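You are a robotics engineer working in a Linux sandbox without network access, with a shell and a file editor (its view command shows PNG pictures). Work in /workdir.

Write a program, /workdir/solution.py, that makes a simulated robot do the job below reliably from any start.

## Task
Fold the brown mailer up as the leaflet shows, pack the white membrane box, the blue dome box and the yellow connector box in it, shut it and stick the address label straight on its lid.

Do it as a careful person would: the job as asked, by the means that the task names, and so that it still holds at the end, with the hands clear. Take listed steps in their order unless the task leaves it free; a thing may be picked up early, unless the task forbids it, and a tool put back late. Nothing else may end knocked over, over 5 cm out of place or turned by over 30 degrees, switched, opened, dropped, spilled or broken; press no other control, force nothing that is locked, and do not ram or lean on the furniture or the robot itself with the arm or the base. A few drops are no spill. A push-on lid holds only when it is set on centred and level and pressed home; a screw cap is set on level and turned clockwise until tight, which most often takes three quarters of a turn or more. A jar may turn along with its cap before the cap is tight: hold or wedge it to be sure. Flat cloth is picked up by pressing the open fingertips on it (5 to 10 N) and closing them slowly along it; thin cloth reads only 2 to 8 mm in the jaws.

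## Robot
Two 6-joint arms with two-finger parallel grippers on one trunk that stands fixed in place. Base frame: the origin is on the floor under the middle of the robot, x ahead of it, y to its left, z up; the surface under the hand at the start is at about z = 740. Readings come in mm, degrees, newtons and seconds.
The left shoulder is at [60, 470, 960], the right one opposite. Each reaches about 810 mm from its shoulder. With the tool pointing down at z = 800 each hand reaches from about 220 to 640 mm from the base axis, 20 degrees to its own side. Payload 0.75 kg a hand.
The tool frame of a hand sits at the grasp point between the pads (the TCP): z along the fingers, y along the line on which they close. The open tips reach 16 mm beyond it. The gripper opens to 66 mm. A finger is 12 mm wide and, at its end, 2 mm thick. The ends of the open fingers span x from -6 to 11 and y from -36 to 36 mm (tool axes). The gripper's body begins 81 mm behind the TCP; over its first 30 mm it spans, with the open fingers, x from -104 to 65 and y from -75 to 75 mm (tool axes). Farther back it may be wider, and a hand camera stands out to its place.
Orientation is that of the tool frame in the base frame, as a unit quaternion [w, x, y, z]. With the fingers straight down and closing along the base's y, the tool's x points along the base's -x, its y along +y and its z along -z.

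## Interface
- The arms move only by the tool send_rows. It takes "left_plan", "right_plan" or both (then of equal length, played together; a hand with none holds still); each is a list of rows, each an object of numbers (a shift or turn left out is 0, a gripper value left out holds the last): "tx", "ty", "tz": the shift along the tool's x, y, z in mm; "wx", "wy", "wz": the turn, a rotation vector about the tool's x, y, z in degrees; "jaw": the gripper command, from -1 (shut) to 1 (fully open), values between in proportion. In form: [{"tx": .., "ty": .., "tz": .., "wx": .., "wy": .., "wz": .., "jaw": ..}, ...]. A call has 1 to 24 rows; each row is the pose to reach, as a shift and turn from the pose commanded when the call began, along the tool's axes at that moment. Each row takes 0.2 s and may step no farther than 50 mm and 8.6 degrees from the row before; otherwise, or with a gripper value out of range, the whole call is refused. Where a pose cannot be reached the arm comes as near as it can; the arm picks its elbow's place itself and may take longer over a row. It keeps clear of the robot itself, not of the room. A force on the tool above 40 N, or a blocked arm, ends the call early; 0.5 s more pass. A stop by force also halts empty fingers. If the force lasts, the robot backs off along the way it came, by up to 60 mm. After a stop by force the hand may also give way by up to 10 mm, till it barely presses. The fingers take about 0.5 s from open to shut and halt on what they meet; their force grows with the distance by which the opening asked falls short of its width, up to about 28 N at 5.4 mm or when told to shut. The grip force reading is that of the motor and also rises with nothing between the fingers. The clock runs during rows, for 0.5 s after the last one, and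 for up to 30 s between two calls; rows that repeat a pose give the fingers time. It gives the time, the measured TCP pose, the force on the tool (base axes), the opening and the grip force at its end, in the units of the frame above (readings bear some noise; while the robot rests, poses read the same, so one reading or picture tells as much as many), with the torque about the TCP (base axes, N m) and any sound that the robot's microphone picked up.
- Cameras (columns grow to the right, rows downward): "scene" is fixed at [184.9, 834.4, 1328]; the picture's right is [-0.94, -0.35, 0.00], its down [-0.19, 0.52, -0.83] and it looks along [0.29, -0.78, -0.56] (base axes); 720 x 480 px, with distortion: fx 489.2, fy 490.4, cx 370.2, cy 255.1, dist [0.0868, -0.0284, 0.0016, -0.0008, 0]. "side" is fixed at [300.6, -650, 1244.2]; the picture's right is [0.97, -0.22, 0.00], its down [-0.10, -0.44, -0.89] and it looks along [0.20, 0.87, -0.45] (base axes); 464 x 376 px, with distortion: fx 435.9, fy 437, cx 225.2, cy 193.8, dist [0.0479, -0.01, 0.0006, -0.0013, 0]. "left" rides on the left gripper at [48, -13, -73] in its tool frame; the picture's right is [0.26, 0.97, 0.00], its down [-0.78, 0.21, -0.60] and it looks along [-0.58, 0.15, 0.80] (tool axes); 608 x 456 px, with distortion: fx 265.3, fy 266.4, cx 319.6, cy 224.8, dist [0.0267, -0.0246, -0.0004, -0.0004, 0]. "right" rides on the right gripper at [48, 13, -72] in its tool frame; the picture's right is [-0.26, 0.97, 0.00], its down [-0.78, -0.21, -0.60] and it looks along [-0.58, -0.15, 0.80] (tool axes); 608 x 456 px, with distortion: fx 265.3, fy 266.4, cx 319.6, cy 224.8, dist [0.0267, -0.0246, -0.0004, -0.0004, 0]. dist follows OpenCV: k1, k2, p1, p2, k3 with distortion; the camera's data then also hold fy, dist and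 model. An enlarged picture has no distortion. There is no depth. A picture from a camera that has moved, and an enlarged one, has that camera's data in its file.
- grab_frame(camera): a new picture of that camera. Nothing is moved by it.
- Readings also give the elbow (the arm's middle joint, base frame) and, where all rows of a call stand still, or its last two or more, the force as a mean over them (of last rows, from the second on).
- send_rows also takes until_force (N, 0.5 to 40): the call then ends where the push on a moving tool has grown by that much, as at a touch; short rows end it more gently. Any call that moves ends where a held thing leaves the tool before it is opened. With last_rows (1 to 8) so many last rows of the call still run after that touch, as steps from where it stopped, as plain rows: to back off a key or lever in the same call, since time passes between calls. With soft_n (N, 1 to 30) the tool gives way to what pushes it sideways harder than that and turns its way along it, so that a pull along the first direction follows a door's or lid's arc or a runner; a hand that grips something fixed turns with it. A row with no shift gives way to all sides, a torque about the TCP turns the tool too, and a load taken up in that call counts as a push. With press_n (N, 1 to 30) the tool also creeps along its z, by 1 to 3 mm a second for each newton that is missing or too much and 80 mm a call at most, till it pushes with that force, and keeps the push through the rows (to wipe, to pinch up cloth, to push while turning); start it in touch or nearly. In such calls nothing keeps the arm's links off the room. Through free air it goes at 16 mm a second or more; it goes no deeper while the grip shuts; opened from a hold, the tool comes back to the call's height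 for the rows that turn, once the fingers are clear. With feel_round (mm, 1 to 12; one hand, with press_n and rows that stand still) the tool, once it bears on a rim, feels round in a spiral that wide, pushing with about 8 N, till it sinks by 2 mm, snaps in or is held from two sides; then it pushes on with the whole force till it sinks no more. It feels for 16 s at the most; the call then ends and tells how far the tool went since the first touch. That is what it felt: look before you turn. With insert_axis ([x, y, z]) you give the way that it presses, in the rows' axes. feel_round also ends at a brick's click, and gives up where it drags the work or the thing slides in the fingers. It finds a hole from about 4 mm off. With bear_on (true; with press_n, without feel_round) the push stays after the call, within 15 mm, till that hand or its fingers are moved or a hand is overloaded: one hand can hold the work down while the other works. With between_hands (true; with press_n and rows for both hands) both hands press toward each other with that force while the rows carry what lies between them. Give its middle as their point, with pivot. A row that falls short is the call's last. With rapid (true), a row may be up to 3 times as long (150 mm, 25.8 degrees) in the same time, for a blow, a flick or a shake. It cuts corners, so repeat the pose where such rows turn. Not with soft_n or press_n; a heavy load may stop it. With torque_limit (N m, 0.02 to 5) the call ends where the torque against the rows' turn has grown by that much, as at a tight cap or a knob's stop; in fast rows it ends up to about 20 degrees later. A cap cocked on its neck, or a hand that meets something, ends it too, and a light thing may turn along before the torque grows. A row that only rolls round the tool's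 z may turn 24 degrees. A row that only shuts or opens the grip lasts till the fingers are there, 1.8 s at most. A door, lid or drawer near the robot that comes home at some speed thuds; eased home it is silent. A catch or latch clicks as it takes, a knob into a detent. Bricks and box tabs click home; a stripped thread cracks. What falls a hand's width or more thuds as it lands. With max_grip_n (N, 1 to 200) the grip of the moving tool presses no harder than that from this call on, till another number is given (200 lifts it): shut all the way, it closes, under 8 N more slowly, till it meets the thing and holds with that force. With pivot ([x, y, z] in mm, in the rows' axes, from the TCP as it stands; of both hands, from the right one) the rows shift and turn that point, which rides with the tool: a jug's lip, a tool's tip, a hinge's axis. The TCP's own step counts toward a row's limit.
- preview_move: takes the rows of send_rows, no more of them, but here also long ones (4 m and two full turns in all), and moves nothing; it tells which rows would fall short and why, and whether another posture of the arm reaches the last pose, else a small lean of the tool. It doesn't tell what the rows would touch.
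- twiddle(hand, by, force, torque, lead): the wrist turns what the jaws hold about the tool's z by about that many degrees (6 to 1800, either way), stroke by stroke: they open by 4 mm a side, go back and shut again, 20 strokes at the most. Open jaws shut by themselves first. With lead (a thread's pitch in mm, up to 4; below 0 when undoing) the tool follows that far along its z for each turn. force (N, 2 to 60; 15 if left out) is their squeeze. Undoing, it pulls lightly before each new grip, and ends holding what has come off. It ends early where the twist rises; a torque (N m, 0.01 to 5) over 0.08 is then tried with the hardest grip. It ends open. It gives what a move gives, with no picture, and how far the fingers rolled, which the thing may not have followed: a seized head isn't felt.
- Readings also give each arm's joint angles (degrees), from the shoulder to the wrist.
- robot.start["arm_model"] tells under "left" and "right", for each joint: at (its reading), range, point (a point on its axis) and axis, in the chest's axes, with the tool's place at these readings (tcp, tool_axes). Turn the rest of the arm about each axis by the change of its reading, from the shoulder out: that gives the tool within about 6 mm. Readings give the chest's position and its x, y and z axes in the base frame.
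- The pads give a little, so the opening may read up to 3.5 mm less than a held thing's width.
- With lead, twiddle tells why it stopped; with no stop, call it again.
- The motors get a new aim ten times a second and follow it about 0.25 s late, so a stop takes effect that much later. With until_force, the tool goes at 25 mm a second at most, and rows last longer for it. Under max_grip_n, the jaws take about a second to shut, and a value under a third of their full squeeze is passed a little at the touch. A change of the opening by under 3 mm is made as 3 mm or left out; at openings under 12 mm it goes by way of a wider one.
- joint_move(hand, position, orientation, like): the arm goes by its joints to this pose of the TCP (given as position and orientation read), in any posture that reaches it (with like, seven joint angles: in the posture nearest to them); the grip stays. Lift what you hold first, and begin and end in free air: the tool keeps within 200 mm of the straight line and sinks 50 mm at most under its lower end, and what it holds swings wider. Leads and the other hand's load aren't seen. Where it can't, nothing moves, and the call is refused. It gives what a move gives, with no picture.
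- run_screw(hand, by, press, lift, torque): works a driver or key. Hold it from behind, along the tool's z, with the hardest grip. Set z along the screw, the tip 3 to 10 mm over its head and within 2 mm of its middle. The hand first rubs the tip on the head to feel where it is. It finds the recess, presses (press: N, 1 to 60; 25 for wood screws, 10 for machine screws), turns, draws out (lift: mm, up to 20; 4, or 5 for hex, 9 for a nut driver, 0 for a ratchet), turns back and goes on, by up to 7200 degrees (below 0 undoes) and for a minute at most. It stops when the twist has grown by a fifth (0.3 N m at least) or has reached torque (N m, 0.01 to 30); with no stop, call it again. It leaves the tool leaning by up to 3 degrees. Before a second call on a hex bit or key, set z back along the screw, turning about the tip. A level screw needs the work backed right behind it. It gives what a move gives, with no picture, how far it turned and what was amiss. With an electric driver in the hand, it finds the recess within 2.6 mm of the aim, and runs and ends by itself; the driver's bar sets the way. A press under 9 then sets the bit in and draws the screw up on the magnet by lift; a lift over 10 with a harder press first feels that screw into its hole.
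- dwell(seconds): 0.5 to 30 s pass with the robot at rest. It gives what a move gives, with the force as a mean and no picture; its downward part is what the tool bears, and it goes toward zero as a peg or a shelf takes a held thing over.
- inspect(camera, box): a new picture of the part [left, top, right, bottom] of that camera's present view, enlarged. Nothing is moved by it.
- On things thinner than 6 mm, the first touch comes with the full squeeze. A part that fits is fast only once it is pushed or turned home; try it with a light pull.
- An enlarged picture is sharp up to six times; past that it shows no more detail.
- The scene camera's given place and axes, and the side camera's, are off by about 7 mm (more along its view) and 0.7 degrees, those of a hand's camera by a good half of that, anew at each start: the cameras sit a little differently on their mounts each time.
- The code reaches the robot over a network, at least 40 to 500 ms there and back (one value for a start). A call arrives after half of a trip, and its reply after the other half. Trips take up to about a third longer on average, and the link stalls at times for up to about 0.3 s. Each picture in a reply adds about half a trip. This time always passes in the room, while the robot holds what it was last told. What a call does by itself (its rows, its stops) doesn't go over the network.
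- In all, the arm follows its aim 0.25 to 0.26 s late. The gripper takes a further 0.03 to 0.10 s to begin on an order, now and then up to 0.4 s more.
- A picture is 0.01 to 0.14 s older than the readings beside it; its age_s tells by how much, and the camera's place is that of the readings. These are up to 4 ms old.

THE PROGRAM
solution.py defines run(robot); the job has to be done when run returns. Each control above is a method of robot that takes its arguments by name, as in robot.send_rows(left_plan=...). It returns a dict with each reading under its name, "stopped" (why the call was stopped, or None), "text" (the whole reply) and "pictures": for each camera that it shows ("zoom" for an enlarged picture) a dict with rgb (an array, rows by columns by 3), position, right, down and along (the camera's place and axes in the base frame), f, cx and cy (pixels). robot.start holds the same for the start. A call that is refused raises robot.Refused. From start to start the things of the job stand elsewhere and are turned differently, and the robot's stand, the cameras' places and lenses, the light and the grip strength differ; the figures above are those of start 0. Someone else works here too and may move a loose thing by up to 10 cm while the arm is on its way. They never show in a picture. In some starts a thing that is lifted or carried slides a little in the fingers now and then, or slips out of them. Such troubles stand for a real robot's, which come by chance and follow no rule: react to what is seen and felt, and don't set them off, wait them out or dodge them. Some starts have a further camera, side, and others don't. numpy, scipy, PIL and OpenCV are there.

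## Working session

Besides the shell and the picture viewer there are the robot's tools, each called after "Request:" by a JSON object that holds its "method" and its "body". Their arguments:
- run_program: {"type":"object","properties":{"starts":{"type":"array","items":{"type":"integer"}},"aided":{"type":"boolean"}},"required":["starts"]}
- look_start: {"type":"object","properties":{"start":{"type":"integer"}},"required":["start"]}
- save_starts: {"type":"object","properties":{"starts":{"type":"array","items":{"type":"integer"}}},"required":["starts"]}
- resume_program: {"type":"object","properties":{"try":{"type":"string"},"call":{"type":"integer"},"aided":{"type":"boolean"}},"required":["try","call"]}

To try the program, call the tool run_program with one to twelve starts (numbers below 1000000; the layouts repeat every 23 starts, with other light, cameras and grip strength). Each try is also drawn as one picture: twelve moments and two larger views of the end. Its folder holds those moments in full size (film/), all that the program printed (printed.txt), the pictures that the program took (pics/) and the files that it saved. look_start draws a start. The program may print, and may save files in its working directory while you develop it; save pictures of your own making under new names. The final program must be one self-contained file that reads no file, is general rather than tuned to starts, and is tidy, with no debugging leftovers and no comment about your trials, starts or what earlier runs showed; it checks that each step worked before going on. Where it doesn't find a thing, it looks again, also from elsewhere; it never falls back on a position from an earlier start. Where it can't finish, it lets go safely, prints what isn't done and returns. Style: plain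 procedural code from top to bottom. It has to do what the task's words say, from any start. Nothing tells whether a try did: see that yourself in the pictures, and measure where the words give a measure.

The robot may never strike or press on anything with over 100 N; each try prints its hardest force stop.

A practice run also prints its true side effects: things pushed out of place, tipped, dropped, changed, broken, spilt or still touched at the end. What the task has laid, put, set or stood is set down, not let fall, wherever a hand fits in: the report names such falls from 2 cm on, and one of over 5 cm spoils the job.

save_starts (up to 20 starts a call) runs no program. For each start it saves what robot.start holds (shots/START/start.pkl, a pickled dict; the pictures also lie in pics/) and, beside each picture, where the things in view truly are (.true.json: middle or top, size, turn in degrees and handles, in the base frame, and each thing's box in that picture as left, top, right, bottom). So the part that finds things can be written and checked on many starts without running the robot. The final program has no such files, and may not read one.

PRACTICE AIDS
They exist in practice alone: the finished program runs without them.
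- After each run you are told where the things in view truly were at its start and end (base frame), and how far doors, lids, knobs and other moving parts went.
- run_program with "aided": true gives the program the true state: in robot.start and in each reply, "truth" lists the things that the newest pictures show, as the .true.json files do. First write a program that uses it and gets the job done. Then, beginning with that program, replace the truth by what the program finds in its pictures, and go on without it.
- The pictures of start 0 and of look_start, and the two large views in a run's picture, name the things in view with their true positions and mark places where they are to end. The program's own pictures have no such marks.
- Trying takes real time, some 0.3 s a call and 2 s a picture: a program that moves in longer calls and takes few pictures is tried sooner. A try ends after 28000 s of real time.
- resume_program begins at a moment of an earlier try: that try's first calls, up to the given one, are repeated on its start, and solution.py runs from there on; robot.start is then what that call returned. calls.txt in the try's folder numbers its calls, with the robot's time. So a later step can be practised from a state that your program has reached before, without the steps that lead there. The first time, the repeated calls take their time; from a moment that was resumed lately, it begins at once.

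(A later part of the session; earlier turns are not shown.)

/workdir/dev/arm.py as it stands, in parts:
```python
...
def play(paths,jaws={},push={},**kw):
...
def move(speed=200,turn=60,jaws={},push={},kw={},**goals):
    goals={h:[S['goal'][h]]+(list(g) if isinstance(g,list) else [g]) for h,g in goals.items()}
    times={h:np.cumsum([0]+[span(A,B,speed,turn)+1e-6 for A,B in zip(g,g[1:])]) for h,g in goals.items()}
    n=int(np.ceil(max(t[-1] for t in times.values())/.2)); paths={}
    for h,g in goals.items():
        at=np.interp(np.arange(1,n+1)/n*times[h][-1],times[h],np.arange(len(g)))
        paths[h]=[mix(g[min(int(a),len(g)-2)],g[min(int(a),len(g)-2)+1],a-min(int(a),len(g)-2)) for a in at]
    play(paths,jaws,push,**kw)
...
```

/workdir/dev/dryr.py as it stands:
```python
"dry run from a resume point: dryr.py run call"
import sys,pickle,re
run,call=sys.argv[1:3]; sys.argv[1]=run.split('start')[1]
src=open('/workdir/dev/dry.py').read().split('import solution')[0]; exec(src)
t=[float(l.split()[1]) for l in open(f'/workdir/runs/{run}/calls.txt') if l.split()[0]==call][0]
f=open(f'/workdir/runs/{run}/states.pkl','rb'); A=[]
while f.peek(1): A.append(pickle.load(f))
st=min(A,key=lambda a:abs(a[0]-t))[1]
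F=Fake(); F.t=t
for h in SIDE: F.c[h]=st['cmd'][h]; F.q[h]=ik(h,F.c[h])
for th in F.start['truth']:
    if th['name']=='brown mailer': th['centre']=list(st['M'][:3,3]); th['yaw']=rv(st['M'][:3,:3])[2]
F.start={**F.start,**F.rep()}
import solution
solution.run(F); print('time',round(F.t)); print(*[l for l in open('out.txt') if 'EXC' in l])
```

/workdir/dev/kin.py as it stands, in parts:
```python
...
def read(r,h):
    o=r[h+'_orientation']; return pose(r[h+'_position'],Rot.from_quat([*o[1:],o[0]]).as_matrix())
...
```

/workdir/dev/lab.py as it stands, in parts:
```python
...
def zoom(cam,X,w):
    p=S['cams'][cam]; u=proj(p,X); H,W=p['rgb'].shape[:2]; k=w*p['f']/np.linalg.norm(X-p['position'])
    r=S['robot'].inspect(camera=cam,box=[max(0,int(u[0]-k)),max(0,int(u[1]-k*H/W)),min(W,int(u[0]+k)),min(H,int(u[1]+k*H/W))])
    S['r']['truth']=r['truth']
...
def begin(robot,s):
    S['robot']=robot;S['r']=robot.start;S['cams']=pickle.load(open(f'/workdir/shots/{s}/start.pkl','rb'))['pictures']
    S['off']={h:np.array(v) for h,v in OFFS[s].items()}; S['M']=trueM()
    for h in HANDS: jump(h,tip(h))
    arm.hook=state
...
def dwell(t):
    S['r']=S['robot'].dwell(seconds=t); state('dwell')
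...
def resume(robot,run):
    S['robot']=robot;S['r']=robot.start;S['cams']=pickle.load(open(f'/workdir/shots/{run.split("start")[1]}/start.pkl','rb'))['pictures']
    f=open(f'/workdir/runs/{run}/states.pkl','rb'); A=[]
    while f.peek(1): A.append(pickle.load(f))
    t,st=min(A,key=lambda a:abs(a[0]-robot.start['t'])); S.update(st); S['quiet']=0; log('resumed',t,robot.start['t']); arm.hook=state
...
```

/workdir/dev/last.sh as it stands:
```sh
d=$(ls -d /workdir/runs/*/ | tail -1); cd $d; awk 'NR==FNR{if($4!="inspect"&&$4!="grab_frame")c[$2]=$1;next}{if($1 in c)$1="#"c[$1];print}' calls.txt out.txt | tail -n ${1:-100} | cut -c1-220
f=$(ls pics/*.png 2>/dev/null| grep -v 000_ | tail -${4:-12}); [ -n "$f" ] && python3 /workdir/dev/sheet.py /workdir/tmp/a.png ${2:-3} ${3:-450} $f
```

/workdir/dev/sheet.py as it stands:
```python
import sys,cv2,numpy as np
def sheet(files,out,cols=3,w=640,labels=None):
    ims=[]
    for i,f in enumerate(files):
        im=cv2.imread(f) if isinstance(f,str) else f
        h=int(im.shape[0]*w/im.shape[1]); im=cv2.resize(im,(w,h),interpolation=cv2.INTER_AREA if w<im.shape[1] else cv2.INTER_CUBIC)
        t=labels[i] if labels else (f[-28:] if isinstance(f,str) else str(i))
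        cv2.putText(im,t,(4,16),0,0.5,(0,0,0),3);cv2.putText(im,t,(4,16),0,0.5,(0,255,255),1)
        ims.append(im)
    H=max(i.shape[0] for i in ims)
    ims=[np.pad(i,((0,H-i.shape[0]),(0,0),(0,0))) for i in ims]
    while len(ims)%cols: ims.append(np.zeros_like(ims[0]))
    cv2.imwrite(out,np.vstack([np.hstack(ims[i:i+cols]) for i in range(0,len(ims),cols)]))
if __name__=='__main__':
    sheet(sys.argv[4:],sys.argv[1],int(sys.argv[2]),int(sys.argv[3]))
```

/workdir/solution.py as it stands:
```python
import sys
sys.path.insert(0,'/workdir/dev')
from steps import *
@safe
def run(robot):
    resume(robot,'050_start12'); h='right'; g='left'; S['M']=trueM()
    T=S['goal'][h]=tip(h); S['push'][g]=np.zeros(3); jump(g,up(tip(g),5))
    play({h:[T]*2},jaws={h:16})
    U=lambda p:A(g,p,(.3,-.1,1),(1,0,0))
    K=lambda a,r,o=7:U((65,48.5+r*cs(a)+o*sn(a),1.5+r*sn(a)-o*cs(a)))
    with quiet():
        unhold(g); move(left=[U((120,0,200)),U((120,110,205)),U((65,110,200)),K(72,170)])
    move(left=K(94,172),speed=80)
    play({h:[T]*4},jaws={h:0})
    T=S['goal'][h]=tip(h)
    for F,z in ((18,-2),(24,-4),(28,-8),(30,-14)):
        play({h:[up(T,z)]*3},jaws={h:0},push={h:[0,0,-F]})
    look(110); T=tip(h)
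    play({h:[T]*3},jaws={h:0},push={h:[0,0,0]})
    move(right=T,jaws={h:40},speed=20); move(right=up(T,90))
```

Request:
{"method": "resume_program", "body": {"try": "050_start12", "call": 198, "aided": true}}

```text
start 12: the program ran to its end; ended at 298 s after 16 calls; force stops 0; side effects: pk box right side is still touched; pk box right inner is still touched; pk box front is still touched; picture: runs/053_start12/film.png
truly, at the start (base frame, mm): brown mailer middle [395.0, 18.0, 741.0], turned -88.0 degrees; white membrane box middle [310.0, 208.0, 748.0], turned -102.0 degrees; brown mailer inside top [399.0, 18.0, 743.0], turned -88.0 degrees; blue dome box middle [494.0, 276.0, 748.0], turned -14.0 degrees; yellow connector box middle [623.0, 177.0, 748.0], turned -95.0 degrees; address label middle [299.0, -358.0, 815.0], turned -80.0 degrees; brown mailer right front ear middle [328.0, -95.0, 741.0], turned to -0.0 degrees (shut 90.0, open 0.0); brown mailer right outer wall middle [400.0, -100.0, 741.0], turned to -0.0 degrees (shut 90.0, open 0.0); brown mailer right wall top middle [401.0, -128.0, 741.0], turned to 0.0 degrees (shut 90.0, open 0.0); brown mailer right inner wall middle [402.0, -155.0, 741.0], turned to 0.0 degrees (shut 90.0, open 0.0); brown mailer front wall middle [322.0, 15.0, 741.0], turned to 0.0 degrees (shut 90.0, open 0.0); brown mailer right back ear middle [471.0, -90.0, 741.0], turned to 0.0 degrees (shut 90.0, open 0.0); brown mailer back wall middle [468.0, 21.0, 741.0], turned to -0.0 degrees (shut 90.0, open 0.0); brown mailer left inner wall middle [388.0, 191.0, 741.0], turned to 0.0 degrees (shut 90.0, open 0.0); brown mailer left wall top middle [389.0, 164.0, 741.0], turned to 0.0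 degrees (shut 90.0, open 0.0); brown mailer right lid wing middle [544.0, -76.0, 741.0], turned to 0.0 degrees (shut 90.0, open 0.0)
truly, at the end (base frame, mm): brown mailer middle [362.0, 8.0, 820.0], turned -88.0 degrees; white membrane box middle [329.0, 422.0, 748.0], turned -180.0 degrees; brown mailer inside top [366.0, 8.0, 820.0], turned -88.0 degrees; blue dome box middle [515.0, 199.0, 748.0], turned -10.0 degrees; yellow connector box middle [623.0, 177.0, 748.0], turned -95.0 degrees; address label middle [299.0, -358.0, 815.0], turned -80.0 degrees; brown mailer right front ear middle [343.0, -78.0, 863.0], turned to 88.7 degrees (shut 90.0, open 0.0); brown mailer right inner wall middle [375.0, -63.0, 868.0], turned to 96.5 degrees (shut 90.0, open 0.0); brown mailer right outer wall middle [371.0, -84.0, 857.0], turned to 83.3 degrees (shut 90.0, open 0.0); brown mailer right wall top middle [379.0, -81.0, 883.0], turned to 40.1 degrees (shut 90.0, open 0.0); brown mailer right back ear middle [397.0, -79.0, 847.0], turned to 88.9 degrees (shut 90.0, open 0.0); brown mailer left lid wing middle [432.0, 119.0, 884.0], turned to -1.1 degrees (shut 90.0, open 0.0); brown mailer front wall middle [321.0, 12.0, 856.0], turned to 88.8 degrees (shut 90.0, open 0.0); brown mailer tuck flap middle [451.0, 30.0, 963.0], turned to 1.4 degrees (shut 90.0, open 0.0); brown mailer lid middle [434.0, 21.0, 898.0], turned to 1.0 degrees (shut 90.0, open 0.0); brown mailer right lid wing middle [437.0, -78.0, 912.0], turned to -0.2 degrees (shut 90.0, open 0.0)
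truly, parts that move: brown mailer right front ear turns from 90 (shut) to 0 (open) degrees: -0 at the start, -0 to 90 on the way, 88.7 at the end; brown mailer right outer wall turns from 90 (shut) to 0 (open) degrees: -0 at the start, -0 to 90.5 on the way, 83.3 at the end; brown mailer right wall top turns from 90 (shut) to 0 (open) degrees: 0 at the start, 0 to 67.9 on the way, 40.1 at the end; brown mailer right inner wall turns from 90 (shut) to 0 (open) degrees: 0 at the start, 0 to 120.1 on the way, 96.5 at the end; brown mailer front wall turns from 90 (shut) to 0 (open) degrees: 0 at the start, 0 to 89.1 on the way, 88.8 at the end; brown mailer right back ear turns from 90 (shut) to 0 (open) degrees: 0 at the start, 0 to 89.9 on the way, 88.9 at the end; brown mailer back wall turns from 90 (shut) to 0 (open) degrees: -0 at the start, -0 to 91.3 on the way, 89.9 at the end; brown mailer left inner wall turns from 90 (shut) to 0 (open) degrees: 0 at the start, 0 to 0 on the way, 0 at the end
```

```bash
cd /workdir; bash dev/last.sh 40 2 560 6
```

```text
resumed 279.4 279.4
#200 8 r89,-7,28 e1,-1,-0 w17/1 F-1 367,22,741,-89,0 riw=105 row=89 rwt=58
#204 13 l-67,46,172 e-2,3,-1 w0/16 F-0 365,23,742,-87,1 bw=90 riw=107 rwt=56
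#205 14 r87,-6,30 e-1,0,1 w8/15 F0 368,27,744,-88,2 riw=120 row=90 rwt=59
#206 17 r88,-6,29 e1,-0,1 w8/14 F15 366,26,743,-88,1
#207 17 r88,-6,26 e1,-0,1 w8/15 F20 riw=118 rwt=61
#208 17 r88,-7,21 e2,-1,-0 w8/20 F23 366,26,742,-88,0 riw=115 rwt=64
#209 17 r91,-9,11 e4,-4,-5 w8/20 F21 366,23,742,-88,0 bw=91 riw=113 rwt=67
#212 19 r91,-10,8 e-0,-0,-3 w8/20 F-3
#213 20 r88,-7,18 e-3,2,7 w40/0 F-3 369,12,743,-88,1 bw=90 riw=98 row=84 rwt=41
#214 20 r88,-8,108 e-3,2,7 w41/3 F-3 362,8,820,-88,18 l=1 rfe=89 riw=96
```

```bash
cd /workdir; ls runs/050_start12/film runs/050_start12/pics; python3 dev/sheet.py tmp/a.png 2 640 $(ls runs/050_start12/pics/*.png | tail -2) $(ls runs/050_start12/film/* | tail -2)
```

```text
runs/050_start12/film:
00_179s.png
01_188s.png
02_200s.png
03_200s.png
04_212s.png
05_224s.png
06_237s.png
07_250s.png
08_264s.png
09_264s.png
10_278s.png
11_282s.png

runs/050_start12/pics:
224_zoom.json
224_zoom.png
225_zoom.json
225_zoom.png
241_zoom.json
241_zoom.png
242_zoom.json
242_zoom.png
245_zoom.json
245_zoom.png
246_zoom.json
246_zoom.png
```

View /workdir/tmp/a.png

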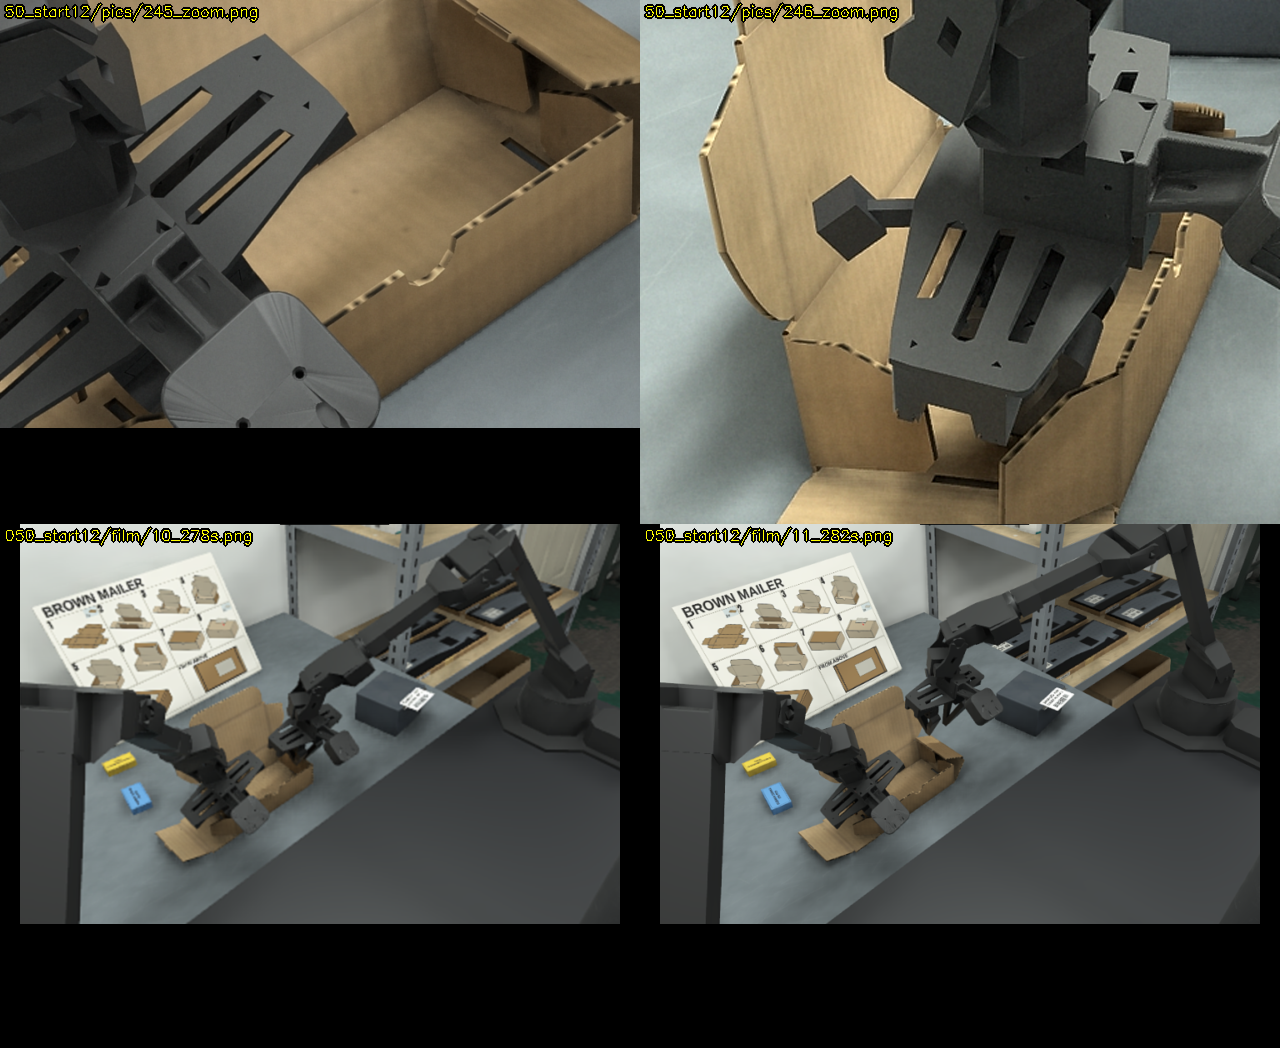

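```bash
cd /workdir; for r in 021 025 027 028 042 044; do echo "== $r"; tail -n +5 runs/${r}_start12/solution.py; done; d=runs/021_start12; awk 'NR==FNR{if($4!="inspect"&&$4!="grab_frame")c[$2]=$1;next}{if($1 in c)$1="#"c[$1];print}' $d/calls.txt $d/out.txt | head -14 | cut -c1-150
```

```text
== 021
def run(robot):
    begin(robot,12); a=S['ang']={}
    move(left=P(-170,0,120,90),right=P(250,0,150,90))
    lift('left',-149,22,180,46,-1,15,38); a['left inner']=25
    move(left=P(-250,0,150,90),right=P(170,0,120,90))
    lift('right',149,-22,0,46,1,15,38); a['right inner']=25
    lift('right',100,48.5,90,46.5,1,0); a['back']=28
    lift('right',50,-48.5,-90,49,-1,22); a['front']=28
    zoom('scene',W(0,0,20),200)
    R=lambda y,z,t,w:Q(50,y,z,90,t,w,1,15)
    G=lambda a,w=0,r=20:R(-48.5-r*cs(a),1.5+r*sn(a),90-a,w)
    move(right=[R(-106,50,20,66),R(-104,7,36,66)],kw={'max_grip_n':200})
    move(right=[R(-80,6,38,66),G(52,69)],speed=50)
    move(right=G(52),jaws={'right':0},speed=30)
    for t in (70,90,112): move(right=[G(t-10),G(t)],turn=30,push={'right':[0,0,-3]})
    zoom('scene',W(0,-50,20),130)
    move(right=[G(100),G(88)],turn=30,push={'right':[0,0,0]})
    move(right=G(88),jaws={'right':40})
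    move(right=G(88,0,80)); a['front']=90
    zoom('scene',W(0,0,20),200)
== 025
def run(robot):
    resume(robot,'021_start12'); h='right'
    shift('white membrane box',330,420,0)
    F=lambda a,off=0,M=None:G(h,'front',{'front':a},50,-75,-80,off=off,M=M)
    T=F(45,-10); away=pose(V(0,-28,0),np.eye(3))@T
    move(right=[up(away,50),away],jaws={h:26},kw={'max_grip_n':200})
    move(right=T,speed=50); hzoom(h)
    play({h:[F(45,-10),F(45,-8),F(45,-4),F(45,0),F(45,0)]},jaws={h:0}); hzoom(h)
    M0=S['M']; M1=pose([360,20,740],rot('z',-80))
    for part in ((55,65,75),(90,100,110),(120,130)):
        move(right=[F(a,0,mix(M0,pose([345,0,740],rot('z',-90)),min(1,(a-45)/65))) for a in part],turn=40)
    S['M']=M1; look()
    move(right=F(95),turn=40)
    move(right=F(65),turn=40)
    look()
== 027
def run(robot):
    resume(robot,'025_start12'); h='right'
    B=lambda z,t,w,d=10:Q(40,-48.5+d,z+1.3,-90,t,w,-1,15)
    move(right=[B(70,-3,62),B(12,-3,62)],jaws={h:62},kw={'max_grip_n':14})
    move(right=B(2,-3,62),speed=25)
    play({h:[B(2,-3,62)]*2},push={h:[0,0,-18]})
    for t,w in ((-3,48),(-3,38),(-3,26),(0,16)):
        move(right=B(2,t,w),jaws={h:w},speed=10)
    hzoom(h)
    F=lambda a,M=None,u=3:G(h,'front',{'front':a},40+u*.27,-48.5-u,-75,M=M)
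    move(right=F(90),jaws={h:0},push={h:[0,0,-5]},speed=10,kw={'max_grip_n':200})
    M0=S['M']; M1=pose([375,20,740],rot('z',-80))
    for part in ((100,110),(120,130)):
        move(right=[F(a,mix(M0,pose([345,0,740],rot('z',-90)),(a-90)/40)) for a in part],turn=40)
    S['M']=M1; look()
    move(right=F(95),turn=40)
    move(right=F(65),turn=40)
    look()
== 028
def run(robot):
    resume(robot,'027_start12'); h='right'
    F=lambda a,M=None,u=3:G(h,'front',{'front':a},40+u*.27,-48.5-u,-75,M=M)
    def rest(a):
        move(right=F(a),jaws={h:50},push={h:[0,0,0]}); dwell(1); S['M']=trueM()
        with quiet(): move(right=F(a)); move(right=F(a),jaws={h:0},push={h:[0,0,-3]})
    rest(80)
    S['M']=pose([345,0,740],rot('z',-90)); move(right=F(136),turn=40)
    S['M']=pose([400,0,740],rot('z',-85)); move(right=F(92),turn=40)
    rest(92)
    for a in (80,70,60,50): move(right=F(a),turn=40)
    look()
    move(right=F(80),turn=40)
    rest(80)
== 042
def run(robot):
    resume(robot,'028_start12'); h='right'
    F=lambda a,M=None,u=3:G(h,'front',{'front':a},40+u*.27,-48.5-u,-75,M=M)
    def rest(a,t=1):
        with quiet(): move(right=F(a),turn=40)
        move(right=F(a),jaws={h:50},push={h:[0,0,0]}); dwell(t); S['M']=trueM()
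        with quiet(): move(right=F(a)); move(right=F(a),jaws={h:0},push={h:[0,0,-3]})
    S['M']=pose([335,-40,740],rot('z',-90)); move(right=F(140),turn=40); dwell(30); rest(82)
    for k in range(3):
        with quiet(): move(right=F(60),turn=80)
        move(right=F(140),turn=80)
    rest(82)
    rest(82,15)
== 044
def run(robot):
    resume(robot,'030_start12'); h='right'; g='left'; ang=S['ang']; M=S['M']
    def K(a,w,e=4,x=62,z=0):
        return up(M@frames({'back':min(a,137),'lid':max(0,a-137)})['lid']@at('left',(x,148,-1.5),(cs(20)*cs(e),sn(20)*cs(e),sn(e)),(0,0,-1),w/2),z)
    N=lambda a,f=2:V(0,-f*sn(a),f*cs(a))
    ang['back']=137; move(left=K(144,3,-3),turn=25,push={g:N(137,4)}); look(260); dwell(8); ang['back']=80
    move(left=[K(a,3,0) for a in (125,110,95,82)],turn=50,push={g:[0,0,0]})
    move(left=K(82,30,0),jaws={g:30}); move(left=back(K(82,30,0),80)); look(200)
7  l-171,-0,117 e-1,-0,-3 w66/0 F2 r252,-1,148 e2,-1,-2 w66/0 F-0 395,18,741,-88,0 
8  l-169,22,11 e-2,-0,-0 w66/0 F1  
8  l-170,21,3 e-3,-1,2 w66/0 F16  
8  l-170,21,3 e-4,-1,1 w66/0 F30 395,18,742,-88,0 
8  l-171,21,3 e-5,-1,1 w64/9 F34 395,19,742,-88,0 lwt=1
8  l-134,25,5 e2,4,-1 w54/10 F31 396,15,742,-89,0 liw=50 lwt=1
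8  l-132,22,7 e-1,-0,-0 w66/0 F-2  liw=20 lwt=1
8  l-169,23,81 e-1,1,-1 w66/0 F-1  liw=20 lwt=1
9  l-251,2,151 e-1,2,1 w66/0 F-3 r170,-0,119 e-0,-0,-1 w66/0 F-1  liw=20 lwt=1
10  r167,-20,12 e0,2,0 w66/0 F1  liw=20 lwt=1
10  r167,-21,2 e1,1,1 w66/0 F8  liw=20 lwt=1
10  r168,-21,2 e1,1,0 w66/0 F22 396,14,742,-89,0 liw=20
10  r169,-21,2 e4,1,-0 w61/9 F32 396,11,742,-89,0 liw=20 rwt=1
10  r134,-18,4 e-2,4,-2 w54/9 F28 396,15,742,-87,0 liw=20 lwt=1 riw=49 rwt=2
```

```bash
cd /workdir; for r in 029 030; do echo "== $r"; tail -n +5 runs/${r}_start12/solution.py; done
cat > solution.py <<'E'
import sys
sys.path.insert(0,'/workdir/dev')
from steps import *
@safe
def run(robot):
    begin(robot,12); h='left'
    move(left=P(-170,0,120,90),right=P(250,0,150,90))
    lean=15; d=14; r=46
    B=lambda t,w,z=2:Q(-135,22,z+5*abs(sn(lean))+2*sn(t),180,t,w,-1,lean)
    def go(*tw,speed=30,jaw=None):
        move(**{h:[B(*a) for a in tw]},jaws={h:tw[-1][1] if jaw is None else jaw},speed=speed,turn=30)
    with quiet():
        move(**{h:[B(-3,64,70),B(-3,64,12)]},jaws={h:64},kw={'max_grip_n':10})
        move(**{h:B(-3,64)},speed=25)
        play({h:[B(-3,64)]*2},push={h:[0,0,-18]})
        play({h:[B(-3,61)]*2},jaws={h:34},push={h:V(1,0,-18)})
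    move(**{h:[B(t,d*cs(t)+np.sqrt(r*r-(d*sn(t))**2)) for t in (13,26,38)]},turn=30)
    play({h:[B(38,56)]},jaws={h:60},kw={'max_grip_n':200})
    go((25,50)); go((20,40)); go((25,30)); go((35,22)); go((42,16),speed=8); go((42,9),speed=8); dwell(.5)
    zoom('scene',W(-140,0,20),80); zoom('side',W(-140,0,20),80)
    go((20,15)); go((3,16)); go((3,12),jaw=0,speed=4); dwell(.5)
    go((10,10),jaw=0); go((18,8),jaw=0); go((25,7),jaw=0); dwell(3)
    zoom('scene',W(-140,0,20),80); zoom('side',W(-140,0,20),80)
    go((15,20)); play({h:[B(15,20,4),B(15,20,10)]},push={h:[0,0,0]}); move(**{h:back(B(15,20,10),70)})
E
```

```text
== 029
def run(robot):
    resume(robot,'028_start12'); h='right'; S['ang']={'front':92}
    F=lambda a,M=None,u=3:G(h,'front',{'front':a},40+u*.27,-48.5-u,-75,M=M)
    M=S['M']=pose([365,30,740],rot('z',-75))
    def K(a,w,e=4,x=62,z=0):
        return up(M@frames({'back':a})['back']@at('left',(x,148,-1.5),(cs(20)*cs(e),sn(20)*cs(e),sn(e)),(0,0,-1),w/2),z)
    move(right=F(85),left=[K(0,66,25,150,120),K(0,66,20,140,22)],jaws={'left':66})
    tilt=M@pose([149,0,0],rot('y',15))@pose([-149,0,0],np.eye(3))
    move(right=F(85,tilt),push={h:[0,0,0]},turn=20); look(260)
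    move(left=K(0,66,20,62,22),speed=100)
    move(left=K(12,56,6,62,24),right=F(90),jaws={'left':56},speed=30)
    move(right=F(85),jaws={h:30}); move(right=back(F(85),90)); look(260)
    B=lambda z:A(h,(0,12,z),(.55,-.1,1),(-1,0,0))
    move(right=[B(90),B(25)],jaws={h:0})
    move(right=B(3),left=K(25,56),push={h:[0,0,-6]},speed=20); S['goal'][h]=tip(h)
    move(right=tip(h),push={h:[0,0,-15]})
    for a in (45,65,85): move(left=[K(a-10,20),K(a,12)],jaws={'left':12},turn=25)
    move(left=K(85,3,0),jaws={'left':0},speed=8); look(260)
    move(right=B(10),push={h:[0,0,0]},speed=20); move(right=[B(60),up(back(B(60),120),50)])
    for a,y in ((100,-80),(115,-87),(127,-92),(138,-95)):
        M=S['M']=pose([365,30,740],rot('z',y)); move(left=K(a,3,0),turn=25)
    look(260)
    move(left=[K(a,3,0) for a in (125,110,90,72)],turn=50)
    move(left=K(72,3,0),jaws={'left':40}); move(left=back(K(72,3,0),80)); look(260)
== 030
def run(robot):
    resume(robot,'029_start12'); h='right'; ang=S['ang']={'front':69,'left inner':20,'right inner':20}
    M=S['M']
    def K(a,w,e=4,x=62,z=0):
        return up(M@frames({'back':a})['back']@at('left',(x,148,-1.5),(cs(20)*cs(e),sn(20)*cs(e),sn(e)),(0,0,-1),w/2),z)
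    N=lambda a,f=2:V(0,-f*sn(a),f*cs(a))
    B=lambda z:A(h,(0,3,z),(.25,-.3,1),(0,-1,0))
    move(right=[B(80),B(25)],jaws={h:0})
    move(right=B(3),left=K(25,56),push={h:[0,0,-6],'left':N(25)},speed=20); S['goal'][h]=tip(h)
    move(right=tip(h),push={h:[0,0,-15]})
    for a in (45,60): ang['back']=a+6; move(left=[K(a-10,20),K(a,12)],jaws={'left':12},turn=25,push={'left':N(a)})
    move(left=K(60,3,0),jaws={'left':0},speed=8); ang['back']=50
    move(left=K(50,3,0),push={'left':[0,0,0]})
    move(right=B(10),push={h:[0,0,0]},speed=20); move(right=B(70))
    M=S['M']=pose([365,30,740],rot('z',-90)); move(left=K(50,3,0))
    press(h,A(h,(132,-10,3),(.62,0,1),(0,-1,0)))
    for a in (70,90,105,118,130): ang['back']=a+6; move(left=K(a,3,0),turn=25,push={'left':N(a)})
    look(260); ang['back']=70
    move(left=[K(a,3,0) for a in (115,100,85,70)],turn=50,push={'left':[0,0,0]})
    move(left=K(70,3,0),jaws={'left':40}); move(left=back(K(70,3,0),80)); unhold(h); look(200)
```

Request:
{"method": "run_program", "body": {"starts": [12], "aided": true}}

```text
start 12: the program ran to its end; ended at 33 s after 31 calls; force stops 0; side effects: none; picture: runs/054_start12/film.png
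truly, at the start (base frame, mm): brown mailer middle [395.0, 18.0, 741.0], turned -88.0 degrees; white membrane box middle [310.0, 208.0, 748.0], turned -102.0 degrees; brown mailer inside top [399.0, 18.0, 743.0], turned -88.0 degrees; blue dome box middle [494.0, 276.0, 748.0], turned -14.0 degrees; yellow connector box middle [623.0, 177.0, 748.0], turned -95.0 degrees; address label middle [299.0, -358.0, 815.0], turned -80.0 degrees; brown mailer right front ear middle [328.0, -95.0, 741.0], turned to -0.0 degrees (shut 90.0, open 0.0); brown mailer right outer wall middle [400.0, -100.0, 741.0], turned to -0.0 degrees (shut 90.0, open 0.0); brown mailer right wall top middle [401.0, -128.0, 741.0], turned to 0.0 degrees (shut 90.0, open 0.0); brown mailer right inner wall middle [402.0, -155.0, 741.0], turned to 0.0 degrees (shut 90.0, open 0.0); brown mailer front wall middle [322.0, 15.0, 741.0], turned to 0.0 degrees (shut 90.0, open 0.0); brown mailer right back ear middle [471.0, -90.0, 741.0], turned to 0.0 degrees (shut 90.0, open 0.0); brown mailer back wall middle [468.0, 21.0, 741.0], turned to -0.0 degrees (shut 90.0, open 0.0); brown mailer left inner wall middle [388.0, 191.0, 741.0], turned to 0.0 degrees (shut 90.0, open 0.0); brown mailer left wall top middle [389.0, 164.0, 741.0], turned to 0.0 degrees (shut 90.0, open 0.0); brown mailer right lid wing middle [544.0, -76.0, 741.0], turned to 0.0 degrees (shut 90.0, open 0.0)
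truly, at the end (base frame, mm): brown mailer middle [395.0, 17.0, 742.0], turned -87.0 degrees; white membrane box middle [310.0, 208.0, 748.0], turned -102.0 degrees; brown mailer inside top [399.0, 17.0, 743.0], turned -87.0 degrees; blue dome box middle [494.0, 276.0, 748.0], turned -14.0 degrees; yellow connector box middle [623.0, 177.0, 748.0], turned -95.0 degrees; address label middle [299.0, -358.0, 815.0], turned -80.0 degrees; brown mailer left outer wall middle [388.0, 135.0, 742.0], turned to -0.0 degrees (shut 90.0, open 0.0); brown mailer left wall top middle [387.0, 162.0, 742.0], turned to 1.3 degrees (shut 90.0, open 0.0); brown mailer left inner wall middle [386.0, 188.0, 749.0], turned to 15.7 degrees (shut 90.0, open 0.0); brown mailer left back ear middle [460.0, 131.0, 742.0], turned to 0.1 degrees (shut 90.0, open 0.0); brown mailer left front ear middle [317.0, 124.0, 742.0], turned to 0.3 degrees (shut 90.0, open 0.0); brown mailer back wall middle [468.0, 21.0, 742.0], turned to 0.0 degrees (shut 90.0, open 0.0); brown mailer left lid wing middle [534.0, 124.0, 742.0], turned to 0.2 degrees (shut 90.0, open 0.0); label feeder middle [359.0, -348.0, 777.0], turned -80.0 degrees; brown mailer front wall middle [322.0, 13.0, 742.0], turned to 0.6 degrees (shut 90.0, open 0.0); brown mailer right inner wall middle [404.0, -156.0, 742.0], turned to -0.0 degrees (shut 90.0, open 0.0)
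truly, parts that move: brown mailer right front ear turns from 90 (shut) to 0 (open) degrees: -0 at the start, -0 to -0 on the way, -0 at the end; brown mailer right outer wall turns from 90 (shut) to 0 (open) degrees: -0 at the start, -0 to -0 on the way, -0 at the end; brown mailer right wall top turns from 90 (shut) to 0 (open) degrees: 0 at the start, 0 to 0 on the way, 0 at the end; brown mailer right inner wall turns from 90 (shut) to 0 (open) degrees: 0 at the start, 0 to 0 on the way, -0 at the end; brown mailer front wall turns from 90 (shut) to 0 (open) degrees: 0 at the start, 0 to 0.6 on the way, 0.6 at the end; brown mailer right back ear turns from 90 (shut) to 0 (open) degrees: 0 at the start, 0 to 0 on the way, 0 at the end; brown mailer back wall turns from 90 (shut) to 0 (open) degrees: -0 at the start, -0 to 0.3 on the way, 0 at the end; brown mailer left inner wall turns from 90 (shut) to 0 (open) degrees: 0 at the start, 0 to 50.1 on the way, 15.7 at the end
```

```bash
cd /workdir; bash dev/last.sh 40 2 560 6
```

```text
#3 7 l-170,-1,118 e-0,-1,-2 w66/0 F2 r252,0,149 e2,0,-1 w66/0 F0 395,18,741,-88,0
#8 17 l-135,27,5 e0,5,-0 w55/9 F29 398,18,742,-88,0 liw=50 lwt=2
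#9 18 l-135,27,5 e1,5,-0 w54/0 F28 liw=20
#10 11 l-135,26,5 e1,4,-0 w47/0 F16
#11 11 l-136,26,5 e-1,4,0 w40/0 F17
#12 11 l-137,25,5 e-0,3,-0 w26/0 F26 397,19,742,-88,0
#13 11 l-137,26,5 e1,4,-1 w17/0 F25
#14 11 l-135,27,5 e1,5,0 w15/0 F31 398,18,742,-88,0
#15 11 l-134,27,5 e3,5,-2 w3/0 F28 398,17,742,-88,0
#16 19 dwell l-134,27,5 e3,5,-2 w3/0 F27
#19 11 l-135,27,5 e1,4,1 w13/0 F16
#20 11 l-145,25,5 e-2,3,1 w17/0 F12 397,18,742,-88,0 liw=12 lwt=-1
#21 11 l-140,23,4 e1,1,1 w0/16 F20 396,20,742,-88,0 liw=16 lwt=2
#22 21 dwell l-140,23,4 e1,1,1 w0/16 F20
#23 11 l-140,23,4 e0,1,-0 w0/16 F23
#24 11 l-139,23,4 e-1,1,-1 w0/16 F25
#25 11 l-139,23,4 e-1,1,-1 w0/16 F24
#26 22 dwell l-139,23,4 e-1,1,-1 w0/15 F25
#29 11 l-135,26,5 e0,3,0 w18/0 F13 398,15,742,-88,0
#30 24 l-138,18,7 e-3,-4,-5 w20/0 F-2 395,17,742,-87,0
#31 24 l-116,3,78 e2,-1,1 w20/0 F-3
```

```bash
cd /workdir; python3 - <<'E'
s=open('solution.py').read()
s=s.replace("""    play({h:[B(38,56)]},jaws={h:60},kw={'max_grip_n':200})
    go((25,50)); go((20,40)); go((25,30)); go((35,22));""","""    play({h:[B(38,56)]},jaws={h:64},kw={'max_grip_n':200})
    go((18,64),(0,64)); go((2,45),speed=10); go((10,32),speed=10); go((25,26)); go((35,22));""")
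open('solution.py','w').write(s)
E
```

```text
(no output)
```

Request:
{"method": "run_program", "body": {"starts": [12], "aided": true}}

```text
start 12: the program ran to its end; ended at 19 s after 14 calls; force stops 1, the hardest at 40 N; side effects: none; picture: runs/055_start12/film.png
truly, at the start (base frame, mm): brown mailer middle [395.0, 18.0, 741.0], turned -88.0 degrees; white membrane box middle [310.0, 208.0, 748.0], turned -102.0 degrees; brown mailer inside top [399.0, 18.0, 743.0], turned -88.0 degrees; blue dome box middle [494.0, 276.0, 748.0], turned -14.0 degrees; yellow connector box middle [623.0, 177.0, 748.0], turned -95.0 degrees; address label middle [299.0, -358.0, 815.0], turned -80.0 degrees; brown mailer right front ear middle [328.0, -95.0, 741.0], turned to -0.0 degrees (shut 90.0, open 0.0); brown mailer right outer wall middle [400.0, -100.0, 741.0], turned to -0.0 degrees (shut 90.0, open 0.0); brown mailer right wall top middle [401.0, -128.0, 741.0], turned to 0.0 degrees (shut 90.0, open 0.0); brown mailer right inner wall middle [402.0, -155.0, 741.0], turned to 0.0 degrees (shut 90.0, open 0.0); brown mailer front wall middle [322.0, 15.0, 741.0], turned to 0.0 degrees (shut 90.0, open 0.0); brown mailer right back ear middle [471.0, -90.0, 741.0], turned to 0.0 degrees (shut 90.0, open 0.0); brown mailer back wall middle [468.0, 21.0, 741.0], turned to -0.0 degrees (shut 90.0, open 0.0); brown mailer left inner wall middle [388.0, 191.0, 741.0], turned to 0.0 degrees (shut 90.0, open 0.0); brown mailer left wall top middle [389.0, 164.0, 741.0], turned to 0.0 degrees (shut 90.0, open 0.0); brown mailer right lid wing middle [544.0, -76.0, 741.0], turned to 0.0 degrees (shut 90.0, open 0.0)
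truly, at the end (base frame, mm): brown mailer middle [401.0, 6.0, 742.0], turned -89.0 degrees; white membrane box middle [310.0, 208.0, 748.0], turned -102.0 degrees; brown mailer inside top [405.0, 6.0, 743.0], turned -89.0 degrees; blue dome box middle [494.0, 276.0, 748.0], turned -14.0 degrees; yellow connector box middle [623.0, 177.0, 748.0], turned -95.0 degrees; address label middle [299.0, -358.0, 815.0], turned -80.0 degrees; brown mailer left inner wall middle [399.0, 175.0, 754.0], turned to 30.6 degrees (shut 90.0, open 0.0); brown mailer left wall top middle [400.0, 152.0, 742.0], turned to 1.4 degrees (shut 90.0, open 0.0); brown mailer left outer wall middle [400.0, 124.0, 741.0], turned to -0.1 degrees (shut 90.0, open 0.0); brown mailer left back ear middle [471.0, 117.0, 742.0], turned to 0.2 degrees (shut 90.0, open 0.0); brown mailer left front ear middle [328.0, 116.0, 742.0], turned to 0.2 degrees (shut 90.0, open 0.0); brown mailer left lid wing middle [545.0, 106.0, 742.0], turned to 0.0 degrees (shut 90.0, open 0.0); brown mailer back wall middle [474.0, 6.0, 742.0], turned to 0.0 degrees (shut 90.0, open 0.0); label feeder middle [359.0, -348.0, 777.0], turned -80.0 degrees; brown mailer right inner wall middle [403.0, -167.0, 742.0], turned to -0.0 degrees (shut 90.0, open 0.0); brown mailer front wall middle [328.0, 5.0, 742.0], turned to 0.1 degrees (shut 90.0, open 0.0)
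truly, parts that move: brown mailer right front ear turns from 90 (shut) to 0 (open) degrees: -0 at the start, -0 to -0 on the way, -0 at the end; brown mailer right outer wall turns from 90 (shut) to 0 (open) degrees: -0 at the start, -0 to -0 on the way, -0 at the end; brown mailer right wall top turns from 90 (shut) to 0 (open) degrees: 0 at the start, 0 to 0 on the way, 0 at the end; brown mailer right inner wall turns from 90 (shut) to 0 (open) degrees: 0 at the start, 0 to 0 on the way, -0 at the end; brown mailer front wall turns from 90 (shut) to 0 (open) degrees: 0 at the start, 0 to 0.1 on the way, 0.1 at the end; brown mailer right back ear turns from 90 (shut) to 0 (open) degrees: 0 at the start, 0 to 0 on the way, 0 at the end; brown mailer back wall turns from 90 (shut) to 0 (open) degrees: -0 at the start, -0 to 0.1 on the way, 0 at the end; brown mailer left inner wall turns from 90 (shut) to 0 (open) degrees: 0 at the start, 0 to 54.4 on the way, 30.6 at the end
```

```bash
cd /workdir; bash dev/last.sh 40 2 560 6
```

```text
#3 7 l-170,-1,118 e-0,-1,-2 w66/0 F2 r252,0,149 e2,0,-1 w66/0 F0 395,18,741,-88,0
#8 17 l-135,27,5 e0,5,-0 w55/9 F29 398,18,742,-88,0 liw=50 lwt=2
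#9 18 l-135,27,5 e-1,5,1 w57/0 F31 liw=20 lwt=3
#10 11 l-168,24,4 e-1,2,1 w64/0 F10 397,18,742,-88,0
#11 11 l-165,24,5 e-8,2,1 w56/9 F28 396,19,742,-88,0 liw=25 lwt=1
#12 11 l-160,27,9 e-9,5,3 w54/9 F29 397,15,742,-89,0 liw=35
#13 11 l-128,30,5 e-4,8,6 w51/9 F33 399,11,742,-89,0 liw=54
#14 11 l-122,33,6 e-2,11,11 w57/0 F8 401,6,742,-89,0 liw=31 stopped: stopped in row 2 (left hand): the force on the tool passed its limit at 40 N (the readings stopped in row 2 (left hand): the force on the tool passed i
EXC  RuntimeError('stop')
```

```bash
cd /workdir; cat > solution.py <<'E'
import sys
sys.path.insert(0,'/workdir/dev')
from steps import *
@safe
def run(robot):
    resume(robot,'055_start12'); h='left'
    lean=15; d=14; r=46
    B=lambda t,w,z=3:Q(-135,22,z+5*abs(sn(lean))+2*sn(t),180,t,w,-1,lean)
    def go(*tw,speed=30,jaw=None,kw={}):
        move(**{h:[B(*a) for a in tw]},jaws={h:tw[-1][1] if jaw is None else jaw},speed=speed,turn=30,kw=kw,push={h:[0,0,-12]})
    go((0,58),jaw=45,speed=8); go((15,55),(30,52),(42,48),jaw=35); go((42,30),speed=15,kw={'max_grip_n':200})
    go((42,16),speed=8); go((42,9),speed=8); dwell(.5)
    zoom('scene',W(-140,0,20),80); zoom('side',W(-140,0,20),80)
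    go((20,15)); go((3,16)); go((3,12),jaw=0,speed=4); dwell(.5)
    go((10,10),jaw=0); go((18,8),jaw=0); go((25,7),jaw=0); dwell(3)
    zoom('scene',W(-140,0,20),80); zoom('side',W(-140,0,20),80)
    go((15,20)); play({h:[B(15,20,4),B(15,20,10)]},push={h:[0,0,0]}); move(**{h:back(B(15,20,10),70)})
E
```

```text
(no output)
```

Request:
{"method": "resume_program", "body": {"try": "055_start12", "call": 10, "aided": true}}

```text
start 12: the program ran to its end; ended at 20 s after 5 calls; force stops 1, the hardest at 40 N; side effects: pk box left inner is still touched; picture: runs/056_start12/film.png
truly, at the start (base frame, mm): brown mailer middle [395.0, 18.0, 741.0], turned -88.0 degrees; white membrane box middle [310.0, 208.0, 748.0], turned -102.0 degrees; brown mailer inside top [399.0, 18.0, 743.0], turned -88.0 degrees; blue dome box middle [494.0, 276.0, 748.0], turned -14.0 degrees; yellow connector box middle [623.0, 177.0, 748.0], turned -95.0 degrees; address label middle [299.0, -358.0, 815.0], turned -80.0 degrees; brown mailer right front ear middle [328.0, -95.0, 741.0], turned to -0.0 degrees (shut 90.0, open 0.0); brown mailer right outer wall middle [400.0, -100.0, 741.0], turned to -0.0 degrees (shut 90.0, open 0.0); brown mailer right wall top middle [401.0, -128.0, 741.0], turned to 0.0 degrees (shut 90.0, open 0.0); brown mailer right inner wall middle [402.0, -155.0, 741.0], turned to 0.0 degrees (shut 90.0, open 0.0); brown mailer front wall middle [322.0, 15.0, 741.0], turned to 0.0 degrees (shut 90.0, open 0.0); brown mailer right back ear middle [471.0, -90.0, 741.0], turned to 0.0 degrees (shut 90.0, open 0.0); brown mailer back wall middle [468.0, 21.0, 741.0], turned to -0.0 degrees (shut 90.0, open 0.0); brown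 mailer left inner wall middle [388.0, 191.0, 741.0], turned to 0.0 degrees (shut 90.0, open 0.0); brown mailer left wall top middle [389.0, 164.0, 741.0], turned to 0.0 degrees (shut 90.0, open 0.0); brown mailer right lid wing middle [544.0, -76.0, 741.0], turned to 0.0 degrees (shut 90.0, open 0.0)
truly, at the end (base frame, mm): brown mailer middle [390.0, 1.0, 742.0], turned -90.0 degrees; white membrane box middle [310.0, 208.0, 748.0], turned -102.0 degrees; brown mailer inside top [394.0, 1.0, 743.0], turned -90.0 degrees; blue dome box middle [494.0, 276.0, 748.0], turned -14.0 degrees; yellow connector box middle [623.0, 177.0, 748.0], turned -95.0 degrees; address label middle [299.0, -358.0, 815.0], turned -80.0 degrees; brown mailer left inner wall middle [390.0, 145.0, 766.0], turned to 93.5 degrees (shut 90.0, open 0.0); brown mailer left wall top middle [390.0, 146.0, 743.0], turned to 5.7 degrees (shut 90.0, open 0.0); brown mailer left outer wall middle [390.0, 119.0, 742.0], turned to 0.9 degrees (shut 90.0, open 0.0); brown mailer left back ear middle [462.0, 111.0, 742.0], turned to 0.4 degrees (shut 90.0, open 0.0); brown mailer left front ear middle [318.0, 111.0, 742.0], turned to 0.1 degrees (shut 90.0, open 0.0); brown mailer left lid wing middle [535.0, 100.0, 742.0], turned to 0.1 degrees (shut 90.0, open 0.0); brown mailer back wall middle [464.0, 1.0, 741.0], turned to 0.0 degrees (shut 90.0, open 0.0); label feeder middle [359.0, -348.0, 777.0], turned -80.0 degrees; brown mailer right inner wall middle [391.0, -172.0, 742.0], turned to 0.0 degrees (shut 90.0, open 0.0); brown mailer front wall middle [318.0, 0.0, 742.0], turned to 0.2 degrees (shut 90.0, open 0.0)
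truly, parts that move: brown mailer right front ear turns from 90 (shut) to 0 (open) degrees: -0 at the start, -0 to -0 on the way, -0 at the end; brown mailer right outer wall turns from 90 (shut) to 0 (open) degrees: -0 at the start, -0 to -0 on the way, -0 at the end; brown mailer right wall top turns from 90 (shut) to 0 (open) degrees: 0 at the start, 0 to 0 on the way, 0 at the end; brown mailer right inner wall turns from 90 (shut) to 0 (open) degrees: 0 at the start, 0 to 0 on the way, 0 at the end; brown mailer front wall turns from 90 (shut) to 0 (open) degrees: 0 at the start, 0 to 0.2 on the way, 0.2 at the end; brown mailer right back ear turns from 90 (shut) to 0 (open) degrees: 0 at the start, 0 to 0 on the way, 0 at the end; brown mailer back wall turns from 90 (shut) to 0 (open) degrees: -0 at the start, -0 to 0.1 on the way, 0 at the end; brown mailer left inner wall turns from 90 (shut) to 0 (open) degrees: 0 at the start, 0 to 93.6 on the way, 93.5 at the end
```

```bash
cd /workdir; bash dev/last.sh 40 2 560 6
```

```text
resumed 12.7 12.7
#11 10 l-168,22,5 e-4,-0,0 w52/7 F12 395,20,742,-88,0 liw=23 lwt=1
#12 10 l-140,27,6 e-3,5,-2 w42/9 F21 394,16,742,-90,0 liw=73
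#13 10 l-137,30,8 e-5,8,5 w37/14 F26 395,6,742,-90,0 liw=69 lwt=-1
#14 10 l-129,32,20 e3,10,16 w22/12 F33 396,2,742,-91,0 liw=88
#15 10 l-129,30,9 e2,8,7 w21/1 F0 390,0,742,-90,0 liw=94 lwt=6 stopped: stopped in row 2 (left hand): the force on the tool passed its limit at 40 N (the readings stopped in row 2 (left hand): the force on the tool passe
EXC  RuntimeError('stop')
```

```bash
cd /workdir; python3 dev/dryr.py 055_start12 10 | cut -c1-250
```

```text
line | [11, 10] | left joint-[ 55.0  56.0  66.0 -35.0  88.0  63.0] 28
line | [11, 10] | left joint-[ 56.0  58.0  64.0 -34.0  88.0  62.0] 24
line | [12, 10] | left joint-[ 56.0  59.0  62.0 -34.0  89.0  62.0] 21
line | [12, 10] | left joint-[ 56.0  60.0  60.0 -34.0  89.0  62.0] 20
time 34
```

```bash
cd /workdir; python3 - <<'E'
s=open('solution.py').read()
s=s.replace("'055_start12'","'056_start12'").replace("""    go((0,58),jaw=45,speed=8); go((15,55),(30,52),(42,48),jaw=35); go((42,30),speed=15,kw={'max_grip_n':200})
    go((42,16),speed=8); go((42,9),speed=8); dwell(.5)""","""    go((25,44),(5,44)); go((5,18),speed=10,kw={'max_grip_n':200}); go((20,16))
    go((35,14),speed=8); go((42,9),speed=8); dwell(.5)""")
open('solution.py','w').write(s)
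E
```

```text
(no output)
```

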